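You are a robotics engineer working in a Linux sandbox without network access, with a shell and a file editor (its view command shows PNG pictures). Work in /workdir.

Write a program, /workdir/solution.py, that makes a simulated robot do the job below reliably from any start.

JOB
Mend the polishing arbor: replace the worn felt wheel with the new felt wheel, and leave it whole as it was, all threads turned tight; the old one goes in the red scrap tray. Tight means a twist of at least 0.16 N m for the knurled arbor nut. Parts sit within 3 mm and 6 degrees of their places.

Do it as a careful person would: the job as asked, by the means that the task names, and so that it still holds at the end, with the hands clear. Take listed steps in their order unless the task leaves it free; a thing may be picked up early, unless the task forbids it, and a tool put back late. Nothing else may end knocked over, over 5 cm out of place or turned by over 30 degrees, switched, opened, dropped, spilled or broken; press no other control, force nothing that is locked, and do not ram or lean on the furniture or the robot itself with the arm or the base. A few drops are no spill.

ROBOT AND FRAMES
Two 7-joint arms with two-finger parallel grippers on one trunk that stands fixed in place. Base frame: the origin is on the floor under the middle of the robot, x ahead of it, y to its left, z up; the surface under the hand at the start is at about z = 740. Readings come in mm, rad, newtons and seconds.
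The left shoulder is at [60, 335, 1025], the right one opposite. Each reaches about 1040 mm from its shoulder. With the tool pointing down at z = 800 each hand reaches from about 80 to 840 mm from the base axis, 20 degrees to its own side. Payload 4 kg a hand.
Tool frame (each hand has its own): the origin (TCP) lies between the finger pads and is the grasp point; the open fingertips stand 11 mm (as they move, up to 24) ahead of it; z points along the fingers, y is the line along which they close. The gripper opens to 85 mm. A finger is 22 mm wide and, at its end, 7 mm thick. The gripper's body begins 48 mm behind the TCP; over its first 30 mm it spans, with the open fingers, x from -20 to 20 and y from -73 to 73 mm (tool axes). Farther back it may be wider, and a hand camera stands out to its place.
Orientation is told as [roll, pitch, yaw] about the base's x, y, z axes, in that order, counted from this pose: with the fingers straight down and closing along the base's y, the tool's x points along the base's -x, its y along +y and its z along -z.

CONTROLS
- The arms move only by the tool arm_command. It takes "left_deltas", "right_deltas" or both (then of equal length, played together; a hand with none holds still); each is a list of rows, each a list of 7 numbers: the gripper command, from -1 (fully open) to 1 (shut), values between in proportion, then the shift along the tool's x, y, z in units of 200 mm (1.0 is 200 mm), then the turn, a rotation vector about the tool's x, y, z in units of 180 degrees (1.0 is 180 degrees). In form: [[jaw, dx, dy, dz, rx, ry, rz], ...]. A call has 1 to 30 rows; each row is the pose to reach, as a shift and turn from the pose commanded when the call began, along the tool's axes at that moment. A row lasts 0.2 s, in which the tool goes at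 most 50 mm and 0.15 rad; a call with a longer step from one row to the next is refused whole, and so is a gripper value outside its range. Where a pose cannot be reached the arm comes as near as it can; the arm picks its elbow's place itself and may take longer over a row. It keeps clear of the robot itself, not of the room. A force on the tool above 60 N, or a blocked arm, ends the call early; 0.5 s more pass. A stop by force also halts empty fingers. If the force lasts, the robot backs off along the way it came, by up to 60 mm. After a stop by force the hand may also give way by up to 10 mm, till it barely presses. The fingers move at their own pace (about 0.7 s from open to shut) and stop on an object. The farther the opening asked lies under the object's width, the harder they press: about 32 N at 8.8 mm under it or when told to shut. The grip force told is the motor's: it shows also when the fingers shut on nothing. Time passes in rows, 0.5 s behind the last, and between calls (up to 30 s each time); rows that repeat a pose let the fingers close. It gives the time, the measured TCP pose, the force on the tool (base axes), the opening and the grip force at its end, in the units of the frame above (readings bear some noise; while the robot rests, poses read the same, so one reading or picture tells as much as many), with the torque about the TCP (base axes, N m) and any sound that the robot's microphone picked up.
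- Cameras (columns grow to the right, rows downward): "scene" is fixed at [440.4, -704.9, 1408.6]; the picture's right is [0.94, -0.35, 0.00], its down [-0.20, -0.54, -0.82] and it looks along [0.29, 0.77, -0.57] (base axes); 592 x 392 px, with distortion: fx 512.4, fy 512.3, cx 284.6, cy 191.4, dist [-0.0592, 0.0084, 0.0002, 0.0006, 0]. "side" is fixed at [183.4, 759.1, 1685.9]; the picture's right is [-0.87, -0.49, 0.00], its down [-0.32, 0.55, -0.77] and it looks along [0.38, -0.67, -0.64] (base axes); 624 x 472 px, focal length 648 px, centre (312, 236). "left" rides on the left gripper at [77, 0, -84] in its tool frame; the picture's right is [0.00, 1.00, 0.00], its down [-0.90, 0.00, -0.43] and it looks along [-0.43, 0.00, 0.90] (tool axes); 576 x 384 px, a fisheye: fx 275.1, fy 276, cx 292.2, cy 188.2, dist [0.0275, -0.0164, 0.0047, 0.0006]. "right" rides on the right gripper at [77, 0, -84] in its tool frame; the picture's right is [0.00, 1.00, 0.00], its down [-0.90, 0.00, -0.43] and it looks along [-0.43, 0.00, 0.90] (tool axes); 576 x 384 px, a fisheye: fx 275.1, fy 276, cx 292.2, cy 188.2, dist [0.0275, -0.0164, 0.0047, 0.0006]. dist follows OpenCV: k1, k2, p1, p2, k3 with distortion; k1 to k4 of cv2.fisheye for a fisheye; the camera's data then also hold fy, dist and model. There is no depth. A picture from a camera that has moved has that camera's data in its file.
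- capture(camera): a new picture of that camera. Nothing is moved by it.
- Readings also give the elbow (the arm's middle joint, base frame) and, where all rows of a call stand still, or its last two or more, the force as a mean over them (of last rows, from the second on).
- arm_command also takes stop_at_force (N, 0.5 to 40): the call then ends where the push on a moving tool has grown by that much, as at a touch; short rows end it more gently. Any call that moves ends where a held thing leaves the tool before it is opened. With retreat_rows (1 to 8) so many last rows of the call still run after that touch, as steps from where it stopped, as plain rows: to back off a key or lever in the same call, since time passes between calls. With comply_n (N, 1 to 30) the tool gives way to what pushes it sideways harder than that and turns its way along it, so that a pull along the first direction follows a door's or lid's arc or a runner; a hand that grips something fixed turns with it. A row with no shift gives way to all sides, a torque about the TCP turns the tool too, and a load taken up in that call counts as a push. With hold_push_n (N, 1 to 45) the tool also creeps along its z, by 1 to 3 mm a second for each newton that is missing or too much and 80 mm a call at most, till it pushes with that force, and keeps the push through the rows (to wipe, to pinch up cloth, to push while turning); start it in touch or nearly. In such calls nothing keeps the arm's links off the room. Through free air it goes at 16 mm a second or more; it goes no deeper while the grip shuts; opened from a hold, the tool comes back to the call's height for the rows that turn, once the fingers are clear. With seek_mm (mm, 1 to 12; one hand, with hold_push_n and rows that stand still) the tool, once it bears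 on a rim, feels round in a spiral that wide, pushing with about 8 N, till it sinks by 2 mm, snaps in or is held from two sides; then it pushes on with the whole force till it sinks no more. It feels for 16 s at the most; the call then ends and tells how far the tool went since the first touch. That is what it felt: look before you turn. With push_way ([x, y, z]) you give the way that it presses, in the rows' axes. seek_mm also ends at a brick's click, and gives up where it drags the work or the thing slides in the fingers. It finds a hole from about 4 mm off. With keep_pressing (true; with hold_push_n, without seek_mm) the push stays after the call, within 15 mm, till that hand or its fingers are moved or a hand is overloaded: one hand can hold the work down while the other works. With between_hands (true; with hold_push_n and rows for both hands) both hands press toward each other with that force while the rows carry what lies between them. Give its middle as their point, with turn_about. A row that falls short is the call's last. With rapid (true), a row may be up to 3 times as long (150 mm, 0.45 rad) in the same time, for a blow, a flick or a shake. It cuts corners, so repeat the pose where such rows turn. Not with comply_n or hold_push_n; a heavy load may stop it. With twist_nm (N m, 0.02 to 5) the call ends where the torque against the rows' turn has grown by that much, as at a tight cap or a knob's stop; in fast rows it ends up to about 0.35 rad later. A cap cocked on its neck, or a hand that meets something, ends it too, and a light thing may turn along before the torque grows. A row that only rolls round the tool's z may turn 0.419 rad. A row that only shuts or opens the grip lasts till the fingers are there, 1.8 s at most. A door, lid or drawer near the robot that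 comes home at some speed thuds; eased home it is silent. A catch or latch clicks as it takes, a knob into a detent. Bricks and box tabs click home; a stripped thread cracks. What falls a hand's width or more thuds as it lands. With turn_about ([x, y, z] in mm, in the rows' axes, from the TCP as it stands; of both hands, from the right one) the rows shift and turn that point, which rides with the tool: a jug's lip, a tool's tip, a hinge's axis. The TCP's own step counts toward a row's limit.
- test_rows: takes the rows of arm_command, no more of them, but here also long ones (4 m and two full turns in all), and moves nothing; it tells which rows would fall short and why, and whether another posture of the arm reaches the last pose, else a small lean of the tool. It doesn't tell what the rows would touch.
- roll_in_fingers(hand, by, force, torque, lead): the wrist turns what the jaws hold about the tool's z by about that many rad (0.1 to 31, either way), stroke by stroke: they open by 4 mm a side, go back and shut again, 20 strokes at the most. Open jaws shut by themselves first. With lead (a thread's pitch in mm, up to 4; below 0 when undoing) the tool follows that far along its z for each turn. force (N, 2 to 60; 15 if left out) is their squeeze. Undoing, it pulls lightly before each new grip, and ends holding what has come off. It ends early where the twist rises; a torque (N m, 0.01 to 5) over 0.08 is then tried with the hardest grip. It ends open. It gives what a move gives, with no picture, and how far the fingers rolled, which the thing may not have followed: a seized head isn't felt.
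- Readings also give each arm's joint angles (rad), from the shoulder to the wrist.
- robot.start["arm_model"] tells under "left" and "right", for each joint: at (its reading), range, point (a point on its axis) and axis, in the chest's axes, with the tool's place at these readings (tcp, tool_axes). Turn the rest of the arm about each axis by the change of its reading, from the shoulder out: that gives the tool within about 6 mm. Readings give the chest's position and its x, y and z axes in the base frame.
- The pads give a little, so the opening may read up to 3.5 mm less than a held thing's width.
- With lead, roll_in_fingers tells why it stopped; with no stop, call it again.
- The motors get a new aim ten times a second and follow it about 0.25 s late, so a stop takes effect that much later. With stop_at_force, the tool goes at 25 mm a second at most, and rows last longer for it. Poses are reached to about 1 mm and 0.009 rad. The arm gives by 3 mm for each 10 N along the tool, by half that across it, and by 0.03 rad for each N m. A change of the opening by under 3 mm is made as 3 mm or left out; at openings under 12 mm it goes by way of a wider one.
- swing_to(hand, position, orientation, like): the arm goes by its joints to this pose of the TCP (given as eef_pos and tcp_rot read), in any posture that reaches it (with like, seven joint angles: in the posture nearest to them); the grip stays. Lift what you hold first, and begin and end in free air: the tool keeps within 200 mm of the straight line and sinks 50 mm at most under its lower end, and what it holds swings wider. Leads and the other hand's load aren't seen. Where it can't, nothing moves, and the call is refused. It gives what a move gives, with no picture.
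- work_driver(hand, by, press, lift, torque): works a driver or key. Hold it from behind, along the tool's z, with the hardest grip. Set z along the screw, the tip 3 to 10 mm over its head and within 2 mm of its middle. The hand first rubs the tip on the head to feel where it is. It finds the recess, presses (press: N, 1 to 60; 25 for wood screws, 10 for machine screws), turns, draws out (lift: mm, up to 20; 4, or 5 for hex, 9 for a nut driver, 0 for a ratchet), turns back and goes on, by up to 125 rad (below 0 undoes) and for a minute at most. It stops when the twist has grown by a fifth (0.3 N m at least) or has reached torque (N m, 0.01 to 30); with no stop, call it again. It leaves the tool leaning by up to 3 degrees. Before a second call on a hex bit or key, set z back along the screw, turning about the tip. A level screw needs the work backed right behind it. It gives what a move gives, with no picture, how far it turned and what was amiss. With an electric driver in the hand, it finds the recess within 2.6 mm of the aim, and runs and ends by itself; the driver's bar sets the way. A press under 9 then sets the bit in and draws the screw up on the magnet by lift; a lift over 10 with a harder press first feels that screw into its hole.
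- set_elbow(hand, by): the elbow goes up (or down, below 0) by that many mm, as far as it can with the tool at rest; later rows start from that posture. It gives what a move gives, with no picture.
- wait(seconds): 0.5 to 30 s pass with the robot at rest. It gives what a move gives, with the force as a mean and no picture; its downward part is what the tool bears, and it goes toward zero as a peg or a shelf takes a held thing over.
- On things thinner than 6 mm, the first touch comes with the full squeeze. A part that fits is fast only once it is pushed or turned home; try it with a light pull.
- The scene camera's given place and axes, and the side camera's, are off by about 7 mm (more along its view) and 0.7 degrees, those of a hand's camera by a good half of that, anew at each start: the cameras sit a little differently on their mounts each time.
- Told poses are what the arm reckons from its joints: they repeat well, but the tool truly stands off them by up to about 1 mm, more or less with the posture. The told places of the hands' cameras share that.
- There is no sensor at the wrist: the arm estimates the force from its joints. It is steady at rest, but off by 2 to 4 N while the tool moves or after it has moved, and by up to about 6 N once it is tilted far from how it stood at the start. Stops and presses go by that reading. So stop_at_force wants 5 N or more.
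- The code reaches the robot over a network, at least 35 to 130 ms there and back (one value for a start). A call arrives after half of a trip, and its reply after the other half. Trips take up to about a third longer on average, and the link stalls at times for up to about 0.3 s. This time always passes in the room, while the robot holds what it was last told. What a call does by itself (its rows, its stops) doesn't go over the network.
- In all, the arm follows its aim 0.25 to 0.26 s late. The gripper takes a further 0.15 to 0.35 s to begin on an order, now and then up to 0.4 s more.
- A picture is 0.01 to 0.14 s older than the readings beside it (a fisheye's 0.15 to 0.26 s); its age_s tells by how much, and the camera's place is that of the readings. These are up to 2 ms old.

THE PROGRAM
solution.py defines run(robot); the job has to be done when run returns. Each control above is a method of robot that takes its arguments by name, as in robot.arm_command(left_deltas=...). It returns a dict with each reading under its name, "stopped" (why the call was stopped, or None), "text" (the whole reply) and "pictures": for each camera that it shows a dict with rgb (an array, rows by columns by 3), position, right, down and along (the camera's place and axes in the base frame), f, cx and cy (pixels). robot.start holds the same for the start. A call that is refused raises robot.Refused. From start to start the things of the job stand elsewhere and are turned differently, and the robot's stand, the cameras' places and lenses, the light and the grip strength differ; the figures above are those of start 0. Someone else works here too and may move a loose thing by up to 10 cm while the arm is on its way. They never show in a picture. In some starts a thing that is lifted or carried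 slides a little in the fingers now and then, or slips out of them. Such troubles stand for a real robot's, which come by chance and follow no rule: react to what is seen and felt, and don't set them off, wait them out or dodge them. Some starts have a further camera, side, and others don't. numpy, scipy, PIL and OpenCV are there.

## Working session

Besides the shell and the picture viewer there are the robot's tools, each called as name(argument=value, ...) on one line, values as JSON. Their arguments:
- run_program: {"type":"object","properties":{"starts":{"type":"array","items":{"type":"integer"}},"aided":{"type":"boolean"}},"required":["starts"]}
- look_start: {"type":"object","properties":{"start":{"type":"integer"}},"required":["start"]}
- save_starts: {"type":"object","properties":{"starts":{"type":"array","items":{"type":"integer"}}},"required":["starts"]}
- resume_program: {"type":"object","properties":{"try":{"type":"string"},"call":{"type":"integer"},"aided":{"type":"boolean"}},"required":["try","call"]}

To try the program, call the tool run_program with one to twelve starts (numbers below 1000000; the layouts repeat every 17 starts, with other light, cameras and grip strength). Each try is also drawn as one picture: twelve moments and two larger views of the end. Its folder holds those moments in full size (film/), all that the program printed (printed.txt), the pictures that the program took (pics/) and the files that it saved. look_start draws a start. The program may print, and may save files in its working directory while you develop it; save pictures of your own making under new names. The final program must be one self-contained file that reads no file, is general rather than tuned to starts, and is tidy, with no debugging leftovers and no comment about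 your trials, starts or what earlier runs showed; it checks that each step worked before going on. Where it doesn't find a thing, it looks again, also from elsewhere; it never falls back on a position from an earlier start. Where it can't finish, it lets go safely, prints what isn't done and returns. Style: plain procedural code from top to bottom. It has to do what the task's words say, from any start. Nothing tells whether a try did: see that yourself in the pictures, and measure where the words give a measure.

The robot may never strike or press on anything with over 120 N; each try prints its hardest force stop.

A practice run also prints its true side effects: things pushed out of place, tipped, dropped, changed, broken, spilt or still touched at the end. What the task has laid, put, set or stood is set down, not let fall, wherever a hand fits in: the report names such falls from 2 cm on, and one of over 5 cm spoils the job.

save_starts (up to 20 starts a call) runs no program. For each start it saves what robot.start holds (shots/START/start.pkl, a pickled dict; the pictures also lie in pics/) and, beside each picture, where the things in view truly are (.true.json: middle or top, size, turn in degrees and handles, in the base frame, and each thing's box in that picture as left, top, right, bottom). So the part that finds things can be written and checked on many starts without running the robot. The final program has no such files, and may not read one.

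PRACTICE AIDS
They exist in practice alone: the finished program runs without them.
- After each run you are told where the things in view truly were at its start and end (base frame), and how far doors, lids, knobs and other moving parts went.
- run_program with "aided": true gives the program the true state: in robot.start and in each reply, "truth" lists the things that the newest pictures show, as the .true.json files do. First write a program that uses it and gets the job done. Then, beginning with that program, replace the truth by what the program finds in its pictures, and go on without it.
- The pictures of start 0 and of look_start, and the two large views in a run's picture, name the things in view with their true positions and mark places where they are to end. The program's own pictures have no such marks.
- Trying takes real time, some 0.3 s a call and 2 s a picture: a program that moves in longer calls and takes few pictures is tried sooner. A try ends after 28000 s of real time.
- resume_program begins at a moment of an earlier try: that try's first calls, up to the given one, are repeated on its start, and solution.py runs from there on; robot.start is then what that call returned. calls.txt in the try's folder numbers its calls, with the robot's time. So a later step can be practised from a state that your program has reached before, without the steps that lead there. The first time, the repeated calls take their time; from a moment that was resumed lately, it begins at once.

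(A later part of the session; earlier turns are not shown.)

```bash
cd /workdir && ls && cat src/a_vision.py src/b_motion.py
```

```text
__pycache__
an.py
build.sh
dev.py
e1.py
exp.sh
lib.py
mont.py
pics
runs
shots
solution.py
src
start0
summ.py
t0.py
t1.py
t10.py
t11.py
t2.py
t3.py
t4.py
t5.py
t6.py
t7.py
t8.py
t9.py
tr.sh
v
"""Mends the polishing arbor: swaps the worn felt wheel for the new one and tightens the nut again."""

import cv2
import numpy as np
from scipy.optimize import least_squares
from scipy.spatial.transform import Rotation

# ---------------------------------------------------------------- measures (mm, rad, N, N m)

TABLE = 740.0
SPINDLE_TOP = TABLE + 145
TRAY_FLOOR = TABLE + 4
TRAY_RIM = TABLE + 30
TRAVEL = TABLE + 185            # with the TCP this high, what it holds passes over the arbor
OVERVIEW = TABLE + 320          # with the TCP this high, the hand passes over the leaflet
PITCH = 1.5
THREAD_LENGTH = 9.0
TWIST = 0.32                    # aimed at: twice what counts as tight, as the reading is rough
NUT_YAW = -1.0
TRIES = 8

# Width, thickness, the radii of the top face's rim and bore, and the height of the underside on the arbor.
PARTS = {
    "nut": dict(width=34, thick=17, rings=(16.6, 5.25), seat=TABLE + 131),
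    "flange": dict(width=40, thick=9, rings=(19.1, 6.0), seat=TABLE + 121.5),
    "cotton wheel": dict(width=56, thick=14, rings=(26.3, 6.0), seat=TABLE + 107),
    "spacer": dict(width=30, thick=10, rings=(14.4, 6.0), seat=TABLE + 97),
    "worn wheel": dict(width=56, thick=14, rings=(26.3, 6.0), seat=TABLE + 83),
    "new wheel": dict(width=56, thick=14, rings=(26.3, 6.0), seat=TABLE + 83),
}
# Radius and top of what stays on the arbor: spindle, lower spacer, sisal wheel, bearing block, base plate.
ARBOR_SHAPE = ((6, SPINDLE_TOP), (15, TABLE + 83), (28, TABLE + 73), (38, TABLE + 42), (62, TABLE + 12))

SIDE = {"left": 1, "right": -1}
SHOULDER = {hand: np.array([60.0, 335.0 * side, 1025.0]) for hand, side in SIDE.items()}
ARM_REACH = 731.0               # shoulder to wrist
HAND_LENGTH = 310.0             # wrist to TCP
FULL_OPENING = 85.0
TIP_GAP = 2.0                   # the fingertips stay this far above a part's underside
CAMERA_PLACE = np.array([77.0, 0.0, -84.5])
CAMERA_AXES = np.array([[0, 1, 0], [-0.903, 0, -0.4297], [-0.4297, 0, 0.903]])

CELL = 2.0                      # the map of the bench
MAP_X = np.arange(150, 1100, CELL)
MAP_Y = np.arange(-650, 650, CELL)
UP = np.array([0.0, 0.0, 1.0])
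UPRIGHT = np.zeros(3)

# Where a hand looks from for a thing: ahead of and left of where it is thought to be, and how high.
VIEWPOINTS = ((0, 0, TRAVEL), (0, -110, OVERVIEW), (0, 110, OVERVIEW), (-130, 0, OVERVIEW), (-130, -250, OVERVIEW),
              (60, -250, OVERVIEW), (-260, 0, OVERVIEW), (-130, 250, OVERVIEW), (60, 250, OVERVIEW))


class Stuck(Exception):
    """The job cannot go on."""


# ---------------------------------------------------------------- pictures

def make_view(picture, position, mount):
    """A picture with its camera's pose, put right by the mount's error (shift and turn in the camera's axes)."""
    axes = np.array([picture["right"], picture["down"], picture["along"]], float)
    return dict(picture, told=np.array(position, float), position=position + mount[:3] @ axes,
                axes=Rotation.from_rotvec(mount[3:]).as_matrix().T @ axes)


def project(view, points):
    """Pixels of base-frame points; what lies behind the camera falls outside the picture."""
    q = (np.asarray(points, float) - view["position"]) @ view["axes"].T
    side = np.maximum(np.hypot(q[..., 0], q[..., 1]), 1e-9)
    angle = np.arctan2(side, q[..., 2])
    k = view.get("dist", np.zeros(5))
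    if view.get("model") == "fisheye":
        a2 = angle ** 2
        out, limit = angle * (1 + a2 * (k[0] + a2 * (k[1] + a2 * (k[2] + a2 * k[3])))), 1.08
    else:
        t = np.tan(np.minimum(angle, 1.0))
        out, limit = t * (1 + k[0] * t ** 2 + k[1] * t ** 4), 0.95
    u = view["cx"] + view["f"] * out * q[..., 0] / side
    v = view["cy"] + view.get("fy", view["f"]) * out * q[..., 1] / side
    return np.where((angle < limit)[..., None], np.stack([u, v], -1), -100.0)


def colours(view, points):
    """Colours at a 2-D array of base-frame points, and which of the points are in the picture."""
    pixels = project(view, points).astype(np.float32)
    rows, cols = view["rgb"].shape[:2]
    inside = ((pixels >= 0) & (pixels <= [cols - 1, rows - 1])).all(-1)
    rgb = cv2.remap(view["rgb"].astype(np.float32), pixels, None, cv2.INTER_CUBIC, borderMode=cv2.BORDER_REPLICATE)
    return np.clip(rgb, 0, 255), inside


def level_grid(xs, ys, z):
    x, y = np.meshgrid(xs, ys, indexing="ij")
    return np.stack([x, y, np.full(x.shape, float(z))], -1)


def along_sight(view, points, z):
    """Where the lines of sight to the points cross the height z."""
    rays = np.asarray(points, float) - view["position"]
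    return view["position"] + rays * ((z - view["position"][2]) / rays[..., 2:])


def mat_colour(view):
    """The colour that the bench's green mat has in this picture."""
    rgb = view["rgb"][::4, ::4].reshape(-1, 3).astype(float)
    green = (rgb[:, 1] > 1.3 * rgb[:, 0]) & (rgb[:, 1] > 1.08 * rgb[:, 2]) & (rgb[:, 1] > 70)
    return np.median(rgb[green], axis=0) if green.sum() > 50 else np.array([70.0, 155.0, 125.0])


def is_mat(rgb, mat):
    r, g, b = np.moveaxis(rgb, -1, 0)
    hue = (g - b) / np.maximum(g - r, 1) - (mat[1] - mat[2]) / (mat[1] - mat[0])
    depth = (g - r) / (g + 8)
    return (hue > -0.14) & (hue < 0.4) & (((depth > 0.33) & (g > 0.33 * mat[1])) | ((depth > 0.12) & (g > 0.7 * mat[1])))


def is_yellow(rgb):
    r, g, b = np.moveaxis(rgb, -1, 0)
    return (r > 60) & (g > 0.72 * r) & (g < 1.1 * r) & (b < 0.65 * g)


def is_red(rgb):
    r, g, b = np.moveaxis(rgb, -1, 0)
    return (r > 50) & (g < 0.75 * r) & (b < 0.75 * r) & (b > 0.8 * g - 10)


def ring_spots(view, near, reach, z, radii):
    """Places within reach of near where level circles of these radii show round one middle at height z, best first."""
    step = 0.5 if reach <= 40 else 1.0
    span = np.arange(-reach - max(radii) - 4, reach + max(radii) + 4, step)
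    grid = level_grid(near[0] + span, near[1] + span, z)
    rgb, inside = colours(view, grid)
    rgb = cv2.GaussianBlur(np.sqrt(rgb), (0, 0), 0.7 / step)
    gx, gy = np.gradient(rgb, step, axis=(0, 1))
    xx, yy, xy = (gx * gx).sum(-1), (gy * gy).sum(-1), (gx * gy).sum(-1)
    weight = inside / (xx + yy + 0.15)
    size = int((max(radii) + 3) / step)
    kx, ky = np.mgrid[-size:size + 1, -size:size + 1] * step
    bands = [np.exp(-0.5 * ((np.hypot(kx, ky) - radius) / 0.8) ** 2) for radius in radii]
    band, twice = np.mean([b / b.sum() for b in bands], axis=0), 2 * np.arctan2(ky, kx)
    score = (cv2.filter2D((xx - yy) * weight, -1, band * np.cos(twice), borderType=cv2.BORDER_CONSTANT)
             + cv2.filter2D(2 * xy * weight, -1, band * np.sin(twice), borderType=cv2.BORDER_CONSTANT))
    score[np.linalg.norm(grid[..., :2] - np.asarray(near)[:2], axis=-1) > reach] = 0
    peaks = (score == cv2.dilate(score, np.ones((int(9 / step), int(9 / step))))) & (score > 0.25)
    return list(grid[peaks][np.argsort(-score[peaks])][:8])


def fit_rings(view, centre, radii):
    """Fits level circles round one middle to the colour edges near them.

    Gives the middle, the radii and the share of each circle that shows."""
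    count = 72
    turn = np.tile(np.linspace(0, 2 * np.pi, count, endpoint=False), len(radii))
    spokes = np.stack([np.cos(turn), np.sin(turn), 0 * turn], -1)
    design = np.column_stack([spokes[:, :2], np.repeat(np.eye(len(radii)), count, axis=0)])
    centre, radii = np.array(centre, float), np.array(radii, float)
    pixel = np.linalg.norm(centre - view["position"]) / view["f"]
    for width in (1.2, 0.8, 0.6, 0.6):
        offsets = np.linspace(-1, 1, 33) * (width + 1.8 * pixel)
        rgb, inside = colours(view, centre + spokes[:, None] * (np.repeat(radii, count)[:, None] + offsets)[..., None])
        rgb = cv2.GaussianBlur(rgb, (7, 1), 1.5, sigmaY=0.01)
        slope = np.linalg.norm(np.gradient(rgb, offsets, axis=1), axis=-1) * pixel
        best = np.argmax(slope * np.exp(-0.5 * (offsets / (width + pixel)) ** 2), axis=1)
        around = np.abs(offsets - offsets[best][:, None]) < 1.2 * pixel
        peak = (slope * around).max(1)
        weights = around * np.maximum(slope - 0.6 * peak[:, None], 1e-6)
        edge = (weights * offsets).sum(1) / weights.sum(1)
        trust = np.clip(inside.all(1) * (peak - 4) / 12, 1e-3, 1)
        change = np.zeros(design.shape[1])
        for scale in (3, 2, 1, 0.6, 0.5, 0.5):
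            w = np.sqrt(trust) / (1 + ((edge - design @ change) / (scale * pixel)) ** 2)
            change = np.linalg.lstsq(design * w[:, None], edge * w, rcond=None)[0]
        centre[:2] += change[:2]
        radii += change[2:]
    shown = (np.abs(edge - design @ change) < 0.8 * pixel + 0.1) & (trust > 0.2)
    return centre, radii, shown.reshape(len(radii), count).mean(1)


def ring_colours(view, centre, inner, outer):
    """Colours on a level ring round the centre."""
    turn = np.linspace(0, 2 * np.pi, 48, endpoint=False)
    spokes = np.stack([np.cos(turn), np.sin(turn), 0 * turn], -1)
    rgb, inside = colours(view, centre + spokes[:, None] * np.linspace(inner, outer, 5)[:, None])
    return rgb[inside] if inside.any() else np.zeros((1, 3))


def has_colour_of(view, centre, name):
    rim, bore = PARTS[name]["rings"]
    face = np.median(ring_colours(view, centre, bore + 2, rim - 2), axis=0)
    r, g, b = face
    grey = np.ptp(face) < 0.25 * face.max()
    light = g > min(1.17 * mat_colour(view)[1], 225)
    return {"nut": r > 0.95 * b, "flange": np.ptp(face) < 0.4 * face.max(), "spacer": b > 1.1 * g and b > 1.15 * r,
            "cotton wheel": r > 0.9 * g and b < 0.8 * g, "worn wheel": grey and not light,
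            "new wheel": grey and light}[name]


def spot_part(view, name, near, reach, z, by_colour=False):
    """The middle of the part's top face, if that lies level at height z within reach of near."""
    rim, bore = PARTS[name]["rings"]
    between = (rim + PARTS[name]["width"] / 2) / 2
    for guess in ring_spots(view, near, reach, z, (between, bore)):
        centre, radii, shown = fit_rings(view, guess, (between if by_colour else rim, bore))
        if (rim - 0.8 < radii[0] < PARTS[name]["width"] / 2 + 0.9 and -1.5 < radii[1] - bore < 0.7
                and shown.min() > 0.35 and shown.sum() > 1.2 and (not by_colour or has_colour_of(view, centre, name))):
            return fit_rings(view, centre, [bore])[0] if shown[1] > 0.85 else centre
    return None


# ---------------------------------------------------------------- moving a hand
# A hand's angles are [roll, lean, yaw], as tcp_rot reads, with the yaw counted on past half a turn.

def tool_axes(angles):
    return Rotation.from_euler("xyz", angles).as_matrix() @ np.diag([-1.0, 1.0, -1.0])


def pose(job, hand):
    """The hand's measured position and angles."""
    reading = job["reading"]
    angles = np.array(reading[hand + "_tcp_rot"], float)
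    by_wrist = SIDE[hand] * (2.5 - reading[hand + "_joint angles"][6])
    angles[2] += 2 * np.pi * np.round((by_wrist - angles[2]) / (2 * np.pi))
    return np.array(reading[hand + "_eef_pos"], float), angles


def tip_ahead(opening):
    """How far the fingertips stand ahead of the TCP; they swing on links 57 mm long."""
    return 57.15 * np.sqrt(1 - (opening / 114.3 - 0.094) ** 2) - 32.9


def stretch(hand, position, angles):
    """The distance from the shoulder to the wrist in this pose."""
    return np.linalg.norm(position - HAND_LENGTH * tool_axes(angles)[:, 2] - SHOULDER[hand], axis=-1)


def within_reach(hand, position, angles):
    """The position, drawn level toward the shoulder as far as the arm needs."""
    position = np.array(position, float)
    inward = (SHOULDER[hand] - position) * [1, 1, 0]
    for share in np.arange(0, 1, 0.002):
        if stretch(hand, position + share * inward, angles) <= ARM_REACH:
            break
    return position + share * inward


def call(job, control, **arguments):
    """Runs a control and keeps its readings. Gives the reason if it stopped early."""
    job["reading"] = getattr(job["robot"], control)(**arguments)
    return job["reading"]["stopped"]


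def play(job, hand, rows, **options):
    jaw = 1 - 2 * job["opening"][hand] / FULL_OPENING
    return call(job, "arm_command", **{hand + "_deltas": [[jaw, *map(float, row)] for row in rows]}, **options)


def move(job, hand, position, angles, pace=35, rest=2, **options):
    """Goes in a straight line, pace mm a row, and stands still for a moment. Gives the reason if it stopped early."""
    while True:
        here, now = pose(job, hand)
        count = int(max(1, np.ceil(np.linalg.norm(position - here) / pace), np.ceil(np.abs(angles - now).sum() / 0.14)))
        axes = tool_axes(now)
        rows = []
        for share in np.arange(1, min(count, 20) + 1) / count:
            turn = Rotation.from_matrix(axes.T @ tool_axes(now + share * (angles - now))).as_rotvec()
            rows.append([*(share * (position - here) @ axes / 200), *(turn / np.pi)])
        stopped = play(job, hand, rows + rows[-1:] * rest * (count <= 20), **options)
        if stopped or count <= 20:
            return stopped
        if np.linalg.norm(pose(job, hand)[0] - here) < 1 and np.abs(pose(job, hand)[1] - now).sum() < 0.05:
            return "the arm does not follow"


def settle(job, hand, position, angles):
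    """Goes to the pose, and works off what is left between it and the measured one."""
    for _ in range(5):
        here, now = pose(job, hand)
        if np.linalg.norm((position - here) * [1, 1, 0.6]) < 0.6 and np.abs(angles - now).max() < 0.008:
            return
        move(job, hand, position, angles, pace=15)


def is_near(one, other):
    return np.linalg.norm(one[0] - other[0]) < 4 and np.abs(one[1] - other[1]).max() < 0.05


def travel(job, hand, position, angles):
    """Goes up, across above the arbor, and down; it turns only upright. It ends early if what it carries gets away."""
    if job["active"] != hand:
        stand_back(job, job["active"])
        job["active"] = hand
    here, now = pose(job, hand)
    position = within_reach(hand, position, angles)
    height = max(TRAVEL, position[2], min(here[2], OVERVIEW))
    legs = []
    if np.abs(angles - now).max() > 0.1:
        legs = [(here, now), (here, now * UP), (position, angles * UP), (position, angles)]
    elif np.linalg.norm((position - here)[:2]) > 12:
        legs = [(here, now), (position, angles)]
    legs = [(within_reach(hand, [*place[:2], height], turn), turn) for place, turn in legs] + [(position, angles)]
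    for leg, following in zip(legs, legs[1:] + [None]):
        if following and (is_near(leg, following) or is_near(leg, pose(job, hand))):
            continue
        if move(job, hand, *leg, rest=0 if following else 2):
            call(job, "wait", seconds=0.5)
            return False
    if np.linalg.norm(pose(job, hand)[0] - position) > 8:
        raise Stuck("the %s arm cannot get to where it is needed" % hand)
    return True


def stand_back(job, hand):
    """Takes the hand up and out to its own side."""
    here, now = pose(job, hand)
    if here[2] < TRAVEL - 3:
        move(job, hand, within_reach(hand, [*here[:2], TRAVEL], now), now, rest=0)
    job["opening"][hand] = FULL_OPENING
    move(job, hand, np.array([380.0, 380.0 * SIDE[hand], OVERVIEW]), np.zeros(3), pace=45)


def set_fingers(job, hand, opening):
    job["opening"][hand] = min(opening, FULL_OPENING)
    play(job, hand, [[0] * 6] * 3)


def holds(job, hand, name):
    """Whether the fingers press on something as wide as the part."""
    reading = job["reading"]
    return -4.5 < reading[hand + "_opening"] - PARTS[name]["width"] < 2 and reading[hand + "_grasp_force"] > 5


def look(job, hand):
    """A new picture from the hand's camera; it also brings the map up to date."""
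    picture = job["robot"].capture(camera=hand)["pictures"][hand]
    here, _ = pose(job, hand)
    axes = np.array([picture["right"], picture["down"], picture["along"]]).T @ CAMERA_AXES
    view = make_view(picture, here + axes @ CAMERA_PLACE, job["mount"][hand])
    view.update(tcp=here, tool=axes)
    update_map(job, view)
    return view


def calibrate(job, hand, name, centre, lowest):
    """Finds how the camera sits on the hand, from pictures of a part at a known height. Gives the part's middle."""
    sightings = []
    set_fingers(job, hand, FULL_OPENING)
    for yaw, ahead, outward, above in ((0, -30, 30, 50), (0, -15, -20, 20), (0, 0, 0, 0), (1.0, 0, 20, 15),
                                       (1.6, 0, 0, 0), (2.4, -40, 10, 5), (3.1, 0, 0, 0), (3.1, -40, 20, 50),
                                       (1.6, -30, 40, 10), (0, 0, 0, 0)):
        angles = np.array([0, 0, SIDE[hand] * yaw])
        place = [centre[0] + ahead, centre[1] + SIDE[hand] * outward, lowest + above]
        move(job, hand, within_reach(hand, place, angles), angles)
        view = look(job, hand)
        seen = spot_part(view, name, centre, 30, centre[2])
        if seen is not None:
            sightings.append((view, project(view, seen)))

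    def misfit(x):
        pixels = [project(make_view(view, view["told"], x[:6]), [*x[6:], centre[2]]) - pixel for view, pixel in sightings]
        return np.concatenate([np.ravel(pixels) / 0.5, x[:3] / 4, x[3:6] / 0.007])

    if len(sightings) < 7:
        return None
    best = least_squares(misfit, [*np.zeros(6), *centre[:2]], x_scale=[1, 1, 1, 0.003, 0.003, 0.003, 1, 1], loss="soft_l1")
    if np.median(np.abs(best.fun[:-6])) > 1.5:
        return None
    job["mount"][hand] = best.x[:6]
    job["calibrated"].add(hand)
    return np.array([*best.x[6:], centre[2]])
```

```bash
cd /workdir && cat src/c_map.py src/z_debug.py build.sh exp.sh tr.sh summ.py an.py
```

```text
# ---------------------------------------------------------------- the map of the bench

def disc(radius):
    size = 2 * int(radius / CELL) + 1
    return cv2.getStructuringElement(cv2.MORPH_ELLIPSE, (size, size))


def cells_near(centre, radius):
    return np.hypot(MAP_X[:, None] - centre[0], MAP_Y[None, :] - centre[1]) <= radius


def at_cells(layer, points):
    i = np.clip(np.round((points[..., 0] - MAP_X[0]) / CELL).astype(int), 0, len(MAP_X) - 1)
    j = np.clip(np.round((points[..., 1] - MAP_Y[0]) / CELL).astype(int), 0, len(MAP_Y) - 1)
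    return layer[..., i, j]


def update_map(job, view):
    """Frees the cells where the mat shows, and blocks those on which a thing is seen from well above."""
    grid = level_grid(MAP_X, MAP_Y, TABLE)
    rgb, inside = colours(view, grid)
    rgb = cv2.GaussianBlur(rgb, (0, 0), 0.8)
    mat = mat_colour(view)
    slant = np.linalg.norm((grid - view["position"])[..., :2], axis=-1) / (view["position"][2] - TABLE)
    bare = is_mat(rgb, mat)
    job["free"] |= cv2.morphologyEx((bare & inside & (slant < 1.4)).astype(np.uint8), cv2.MORPH_OPEN, disc(4)) > 0

    rays = (grid - view["position"]) @ view["tool"]
    past_hand = CAMERA_PLACE[0] + rays[..., 0] / rays[..., 2] * (25 - CAMERA_PLACE[2]) > 37
    thing = inside & ~bare & past_hand & (slant < 0.6) & (rgb.max(-1) > 0.45 * mat[1])
    if job["arbor"] is not None:
        for z in np.arange(TABLE + 20, TABLE + 160, 15):
            thing &= np.linalg.norm(along_sight(view, grid, z)[..., :2] - job["arbor"], axis=-1) > 38
    job["free"] &= cv2.morphologyEx(thing.astype(np.uint8), cv2.MORPH_OPEN, disc(4)) == 0


def obstacle_heights(job):
    """How high things stand on each cell. Small ones count as high as the tray, large ones rise like the leaflet."""
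    blocked = cv2.morphologyEx((~job["free"]).astype(np.uint8), cv2.MORPH_CLOSE, disc(6))
    large = cv2.morphologyEx(blocked, cv2.MORPH_OPEN, disc(75))
    large = (cv2.dilate(large, disc(35)) & blocked) > 0
    depth = np.zeros(large.shape)
    for i in range(1, len(MAP_X)):
        depth[i] = (depth[i - 1] + CELL) * large[i]
    heights = np.where(blocked > 0, TRAY_RIM + np.minimum(2.2 * depth, 250), 0.0)
    heights[cells_near(job["arbor"], 62)] = 0
    stack = [(PARTS[name]["width"] / 2, PARTS[name]["seat"] + PARTS[name]["thick"]) for name in job["mounted"]]
    for radius, top in (*ARBOR_SHAPE, *stack):
        cells = cells_near(job["arbor"], radius)
        heights[cells] = np.maximum(heights[cells], top)
    return heights


def room_maps(heights):
    """For each 10 mm of height above the table: how far each cell is from whatever reaches up there."""
    return np.array([CELL * np.minimum(cv2.distanceTransform((heights < z - 4).astype(np.uint8), cv2.DIST_L2, 5), 200)
                     for z in TABLE + np.arange(0, 300, 10)])


def hand_outline(opening):
    """Points on the undersides of the fingers, the gripper's body and its cameras (tool axes)."""
    half, tip = opening / 2, tip_ahead(opening)
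    boxes = [(-11, 11, half, half + 9, tip + 4), (-12, 12, half, half + 16, tip - 20),
             (-14, 14, half - 5, half + 31, tip - 36), (-20, 20, 0, 73, -46), (-40, 40, 0, 30, -68),
             (-60, -40, 0, 18, -72), (40, 105, 0, 16, -78), (-47, 88, 0, 47, -122)]
    return np.array([(x, side * y, z) for x0, x1, y0, y1, z in boxes for side in (-1, 1)
                     for x in np.linspace(x0, x1, int((x1 - x0) / 8) + 2)
                     for y in np.linspace(y0, y1, int((y1 - y0) / 8) + 2)])


def clearance(rooms, outline, position, angles):
    points = position + outline @ tool_axes(angles).T
    layer = np.clip((points[:, 2] - TABLE) // 10, 0, len(rooms) - 1).astype(int)
    return at_cells(rooms, points)[layer, np.arange(len(points))].min()


def grip_place(name, underside, angles):
    """Where the TCP goes to take the part whose underside's middle is given."""
    part = PARTS[name]
    touch = underside + UP * (TIP_GAP + 11 * abs(np.sin(angles[1])))
    forward = tool_axes(angles)[:, 2]
    return touch - forward * tip_ahead(part["width"]) - (forward * [1, 1, 0]) * part["thick"] / 3


def plan_grip(job, name, underside, wanted):
    """The hand and angles with which to take a part from the table: clear of all, and as plain as may be."""
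    heights = obstacle_heights(job)
    heights[cells_near(underside, PARTS[name]["width"] / 2 + 14) & (heights <= TRAY_RIM)] = 0
    rooms, outline = room_maps(heights), hand_outline(PARTS[name]["width"] + 18)
    options = []
    for hand, side in SIDE.items():
        for yaw in np.arange(0, 4.9, 0.15):
            for lean in (0, -0.15, 0.15, -0.25, 0.25, -0.35, 0.35, -0.45, 0.45):
                angles = np.array([0, lean, side * yaw])
                place = grip_place(name, underside, angles)
                if stretch(hand, np.array([*place[:2], TRAVEL]), angles) < ARM_REACH:
                    room = clearance(rooms, outline, place, angles)
                    cost = (3 * max(0, 16 - room) + 8 * max(0, 6 - room) + yaw + 20 * abs(lean) + 10 * (lean != 0)
                            + 12 * (hand != wanted))
                    options.append((cost, room, hand, angles))
    if not options:
        raise Stuck("the %s lies out of reach" % name)
    return min(options, key=lambda option: option[0])[2:]


def plan_parking(job, hand, name, next_hand):
    """A bare place on the table that this hand can put the part on and next_hand can take it from."""
    here, angles = pose(job, hand)
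    rooms, outline = room_maps(obstacle_heights(job)), hand_outline(PARTS[name]["width"] + 18)
    spots = level_grid(MAP_X[::8], MAP_Y[::8], TABLE).reshape(-1, 3)
    spots = spots[(at_cells(rooms[1], spots) > 68) & (spots[:, 0] > 330)
                  & (stretch(hand, spots + UP * (TRAVEL - TABLE), angles) < ARM_REACH - 25)
                  & (stretch(next_hand, spots + UP * (TRAVEL - TABLE), np.zeros(3)) < ARM_REACH - 25)]
    for spot in spots[np.argsort(np.linalg.norm(spots[:, :2] - here[:2], axis=1))]:
        if all(clearance(rooms, outline, grip_place(name, spot, a), a) > 25 for a in (angles, np.zeros(3))):
            return spot
    raise Stuck("there is no room to put the %s down" % name)


def find_tray(view):
    """The tray's middle and the yaw of its long sides, if the picture shows all of its outline."""
    rgb, inside = colours(view, level_grid(MAP_X, MAP_Y, TRAY_RIM))
    red = cv2.morphologyEx((is_red(rgb) & inside).astype(np.uint8), cv2.MORPH_OPEN, disc(2))
    for outline in cv2.findContours(red, cv2.RETR_EXTERNAL, cv2.CHAIN_APPROX_SIMPLE)[0]:
        (j, i), sides, turn = cv2.minAreaRect(outline)
        short, long = np.sort(sides) * CELL
        if 110 < short < 140 and 140 < long < 170 and cv2.contourArea(cv2.convexHull(outline)) > 0.88 * np.prod(sides):
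            yaw = np.radians(90 - turn if sides[0] > sides[1] else -turn)
            return np.array([MAP_X[0] + i * CELL, MAP_Y[0] + j * CELL, TRAY_FLOOR]), yaw
    return None


# ---- development appendix
import pickle as _pk, time as _tm, traceback as _tb, functools as _ft
_log = open("trace.txt", "w")
_depth = [0]
_state = {"n": 0, "views": [], "truth": None, "calls": [], "real": {}, "snaps": {}}
def _f(x):
    if isinstance(x, dict): return "{..}" if len(x) > 5 else str({k: _f(v) for k, v in x.items()})
    if isinstance(x, (np.ndarray,)): return str(np.round(x, 2).tolist()) if x.size < 13 else "arr"
    if isinstance(x, (float, np.floating)): return "%.2f" % x
    if isinstance(x, (tuple, list)): return "(" + ",".join(_f(v) for v in x) + ")" if len(x) < 8 else "list"
    if callable(x): return "fn"
    return str(x)
def _w(s):
    _log.write("  " * _depth[0] + s + "\n"); _log.flush()
def _trace(name):
    fn = globals()[name]
    @_ft.wraps(fn)
    def g(*a, **k):
        short = name in _SHORT
        head = "%s(%s)" % (name, ", ".join(_f(x) for x in a if not isinstance(x, dict)))
        if not short: _w(head)
        if name in ("remove", "scrap", "fit", "screw_down", "tighten"):
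            _state["snaps"][head] = (_state["n"], _pk.dumps({k: v for k, v in a[0].items() if k != "robot"}))
        _depth[0] += 1
        try: r = fn(*a, **k)
        finally: _depth[0] -= 1
        if short: _w(head + " -> " + _f(r))
        elif r is not None: _w("-> " + _f(r))
        return r
    globals()[name] = g
_SHORT = "spot_part shows_rim find_tray plan_grip plan_parking".split()
for _n in _SHORT + ("yellow_spots find_arbor calibrate find_part find_scrap_tray feel_height in_tray lower let_go measure_load grip take_off pick_up park over_spindle "
           "put_on put_in_tray roll_nut undo_nut screw_down tighten remove scrap fit").split() + globals().get("_MORE", []):
    if _n in globals(): _trace(_n)
_look = look
def look(job, hand):
    v = _look(job, hand)
    _state["views"].append(dict(v, call=_state["n"], hand=hand, truth=_state["truth"]))
    return v
class _Robot:
    def __init__(s, r): s.r = r; s.start = r.start; s.Refused = r.Refused; s.seen = {}
    def __getattr__(s, n):
        def f(**kw):
            t1 = _tm.time(); r = getattr(s.r, n)(**kw); _state["n"] += 1; _state["real"][n] = _state["real"].get(n, 0) + _tm.time() - t1
            _state["calls"].append((n, kw, {k: v for k, v in r.items() if k != "pictures"}))
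            if n == "capture":
                _state["truth"] = r.get("truth"); ch = []
                for t in r.get("truth") or []:
                    p = t.get("centre", t.get("top")); key = t["name"]
                    if "wax" in key or "leaflet" in key or (p[2] < 820 and p[2] > 790 and ("spacer" in key or "flange" in key)): continue
                    if key not in s.seen or np.abs(np.subtract(p, s.seen[key][0])).max() > 0.5 or t.get("tilt") != s.seen[key][1]:
                        ch.append("%s %s t%s" % (key, p, t.get("tilt"))); s.seen[key] = (p, t.get("tilt"))
                _w("#%d capture %s %s" % (_state["n"], kw["camera"], " | ".join(ch)))
            else:
                h = kw.get("hand") or ("left" if "left_deltas" in kw else "right")
                opts = {k: v for k, v in kw.items() if k not in ("left_deltas", "right_deltas", "hand")}
                extra = " ".join(l for l in r["text"].split("\n") if not l.startswith(("left", "right", "chest", "t:", "stopped")))
                _w("#%d %.0fs %s %s %s %s F%s Tz%s o%s g%s %s %s %s" % (_state["n"], r["t"], n[:4], h[0], r[h + "_eef_pos"], r[h + "_tcp_rot"], r[h + "_contact_force"],
                   r[h + "_torque"][2], r[h + "_opening"], r[h + "_grasp_force"], _f(opts) if opts else "", "STOP " + r["stopped"] if r["stopped"] else "", extra))
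            return r
        return f
_run = run
def run(robot):
    t0 = _tm.time()
    try: _run(_Robot(robot))
    except Exception:
        _w(_tb.format_exc()); print(_tb.format_exc()[-600:])
    finally:
        _pk.dump(_state, open("state.pkl", "wb")); _w("real %.0f s %s" % (_tm.time() - t0, _f(_state["real"])))
#!/bin/bash
cd /workdir
cat src/a_vision.py src/b_motion.py src/c_map.py src/d_job.py > lib.py
if [ "$1" = final ]; then cp lib.py solution.py; else cat lib.py src/z_debug.py > solution.py; fi
python -m pyflakes lib.py 2>/dev/null; python -c "import ast;ast.parse(open('solution.py').read())"; wc -l solution.py
#!/bin/bash
# usage: exp.sh file  -> solution = lib + experiment + debug
cd /workdir
cat src/a_vision.py src/b_motion.py src/c_map.py src/d_job.py $1 src/z_debug.py > solution.py
python -c "import ast;ast.parse(open('solution.py').read())"
#!/bin/bash
# tr.sh run from-pattern nlines [full]
f=/workdir/runs/$1/trace.txt
if [ -n "$4" ]; then grep -m1 -A100000 "$2" $f | sed 's/stopped in row \([0-9]*\) ([a-z]* hand): the force on the tool changed.*/TOUCH\1/' | cut -c1-${W:-190} | head -$3
else grep -m1 -A100000 "$2" $f | grep -v -E "^ *#[0-9]+ [0-9]+s arm_.*[0-9] +$" | sed 's/stopped in row \([0-9]*\) ([a-z]* hand): the force on the tool changed.*/TOUCH\1/' | cut -c1-${W:-190} | head -$3; fi
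import sys,re,glob
for d in sorted(glob.glob('/workdir/runs/%s_*'%sys.argv[1]),key=lambda x:int(x.split('start')[-1])):
    L=open(d+'/trace.txt').read().split('\n'); out=[]; stack={}; tw=[]; idle=[0]
    for i,l in enumerate(L):
        ind=len(l)-len(l.lstrip()); t=l.strip()
        if not t: continue
        if t.startswith('#'):
            if 'STOP' in t and 'changed by as much' not in t: out.append('!%s %s!'%(t.split()[0],t.split('STOP')[1][:75].replace('stopped in row','').strip()))
            if stack.get(0,'').startswith('tighten') and ' g0.' not in t: tw.append(re.search(r'Tz(\S+)',t).group(1))
            elif stack.get(0,'').startswith('tighten') and not tw: idle.append(float(re.search(r'Tz(\S+)',t).group(1)))
            if 'heard' in t: out.append('<%s %s>'%(t.split()[0],t.split('heard:')[1].strip()))
            continue
        if t.startswith('->'):
            fn=stack.get(ind,''); r=t[3:]; n=fn.split('(')[0]
            if n=='lower' and abs(float(r))>1.5 and not stack.get(ind-2,'').startswith('feel'): out.append('lower=%s'%r)
            if n=='measure_load' and stack.get(ind-2,'').startswith('over') :
                m=re.findall(r'-?[\d.]+',r)
                if not m or abs(float(m[0]))+abs(float(m[1]))>0.3: out.append('load=%s'%r)
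            elif n=='measure_load' and 'None' in r: out.append('noref')
            if n=='feel_height': out.append('h%s'%r)
            if n in('grip','on_arbor','in_tray','over_spindle','take_off','undo_nut','park') and r=='False': out.append(n+'=F')
            continue
        if ' -> ' in t:
            if t.endswith('None') and ind>0 and not stack.get(ind-2,'').startswith('calib'): out.append('?'+t.split('(')[0][:4]+':'+stack.get(ind-2,'').split('(')[0])
            if t.startswith('plan_grip') and not re.search(r'\[0.0, 0.0, -?0.0\]',t): out.append('grip'+t.split('->')[1].strip())
            continue
        stack[ind]=t
        if ind==0 and t.startswith(('remove','fit','scrap','tighten')): out.append('|'+t.split('(')[0][:3]+':'+t.split('(')[1].split(',')[0].strip(')').split(' ')[0])
        if t.startswith('pick_up'): out.append('p')
        if t.startswith('roll_nut'): out.append('r')
        if t.startswith(('Traceback','real')): out.append(t[:12])
    print(d.split('/')[-1],' '.join(out).replace('r r','rr').replace('r r','rr').replace('the twist at the wrist rose to the torque asked for','TORQUE'))
    print('     twist n=%d'%len(tw),[round(float(x)-sum(idle[-6:])/6,2) for x in tw[-4:]],open(d+'/printed.txt').read().strip()[-150:])
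import pickle, glob, sys, time, os
os.chdir('/workdir')
for f in ('a_vision','b_motion','c_map','d_job'): exec(open(f'/workdir/src/{f}.py').read())
from mont import montage
np.set_printoptions(precision=2,suppress=True,linewidth=200)
def load(run):
    S=pickle.load(open(f'/workdir/runs/{run}/state.pkl','rb'))
    return {v['call']:v for v in S['views']}, S['calls']
def bgr(v): return np.ascontiguousarray(v['rgb'][...,::-1])
def crop(v,centre,radii=(),half=110,scale=3,draw=True):
    p=project(v,np.array(centre,float)); im=cv2.resize(bgr(v),None,fx=scale,fy=scale,interpolation=cv2.INTER_CUBIC)
    if draw:
        for r in radii:
            t=np.linspace(0,6.283,40)
            for q in project(v,np.array(centre)+r*np.stack([np.cos(t),np.sin(t),0*t],-1)):
                cv2.circle(im,(int((q[0]+.5)*scale),int((q[1]+.5)*scale)),1,(255,0,255),-1)
    im=cv2.copyMakeBorder(im,half*scale,half*scale,half*scale,half*scale,0)
    x,y=int(np.clip(p[0],0,575)*scale),int(np.clip(p[1],0,383)*scale)
    return im[y:y+2*half*scale,x:x+2*half*scale]
def true_of(v,name):
    key={'nut':'nut','flange':'flange','cotton wheel':'cotton','spacer':'spacer','worn wheel':'worn','new wheel':'new felt'}[name]
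    return [np.array(t['centre']) for t in v['truth'] or [] if key in t['name']]
```

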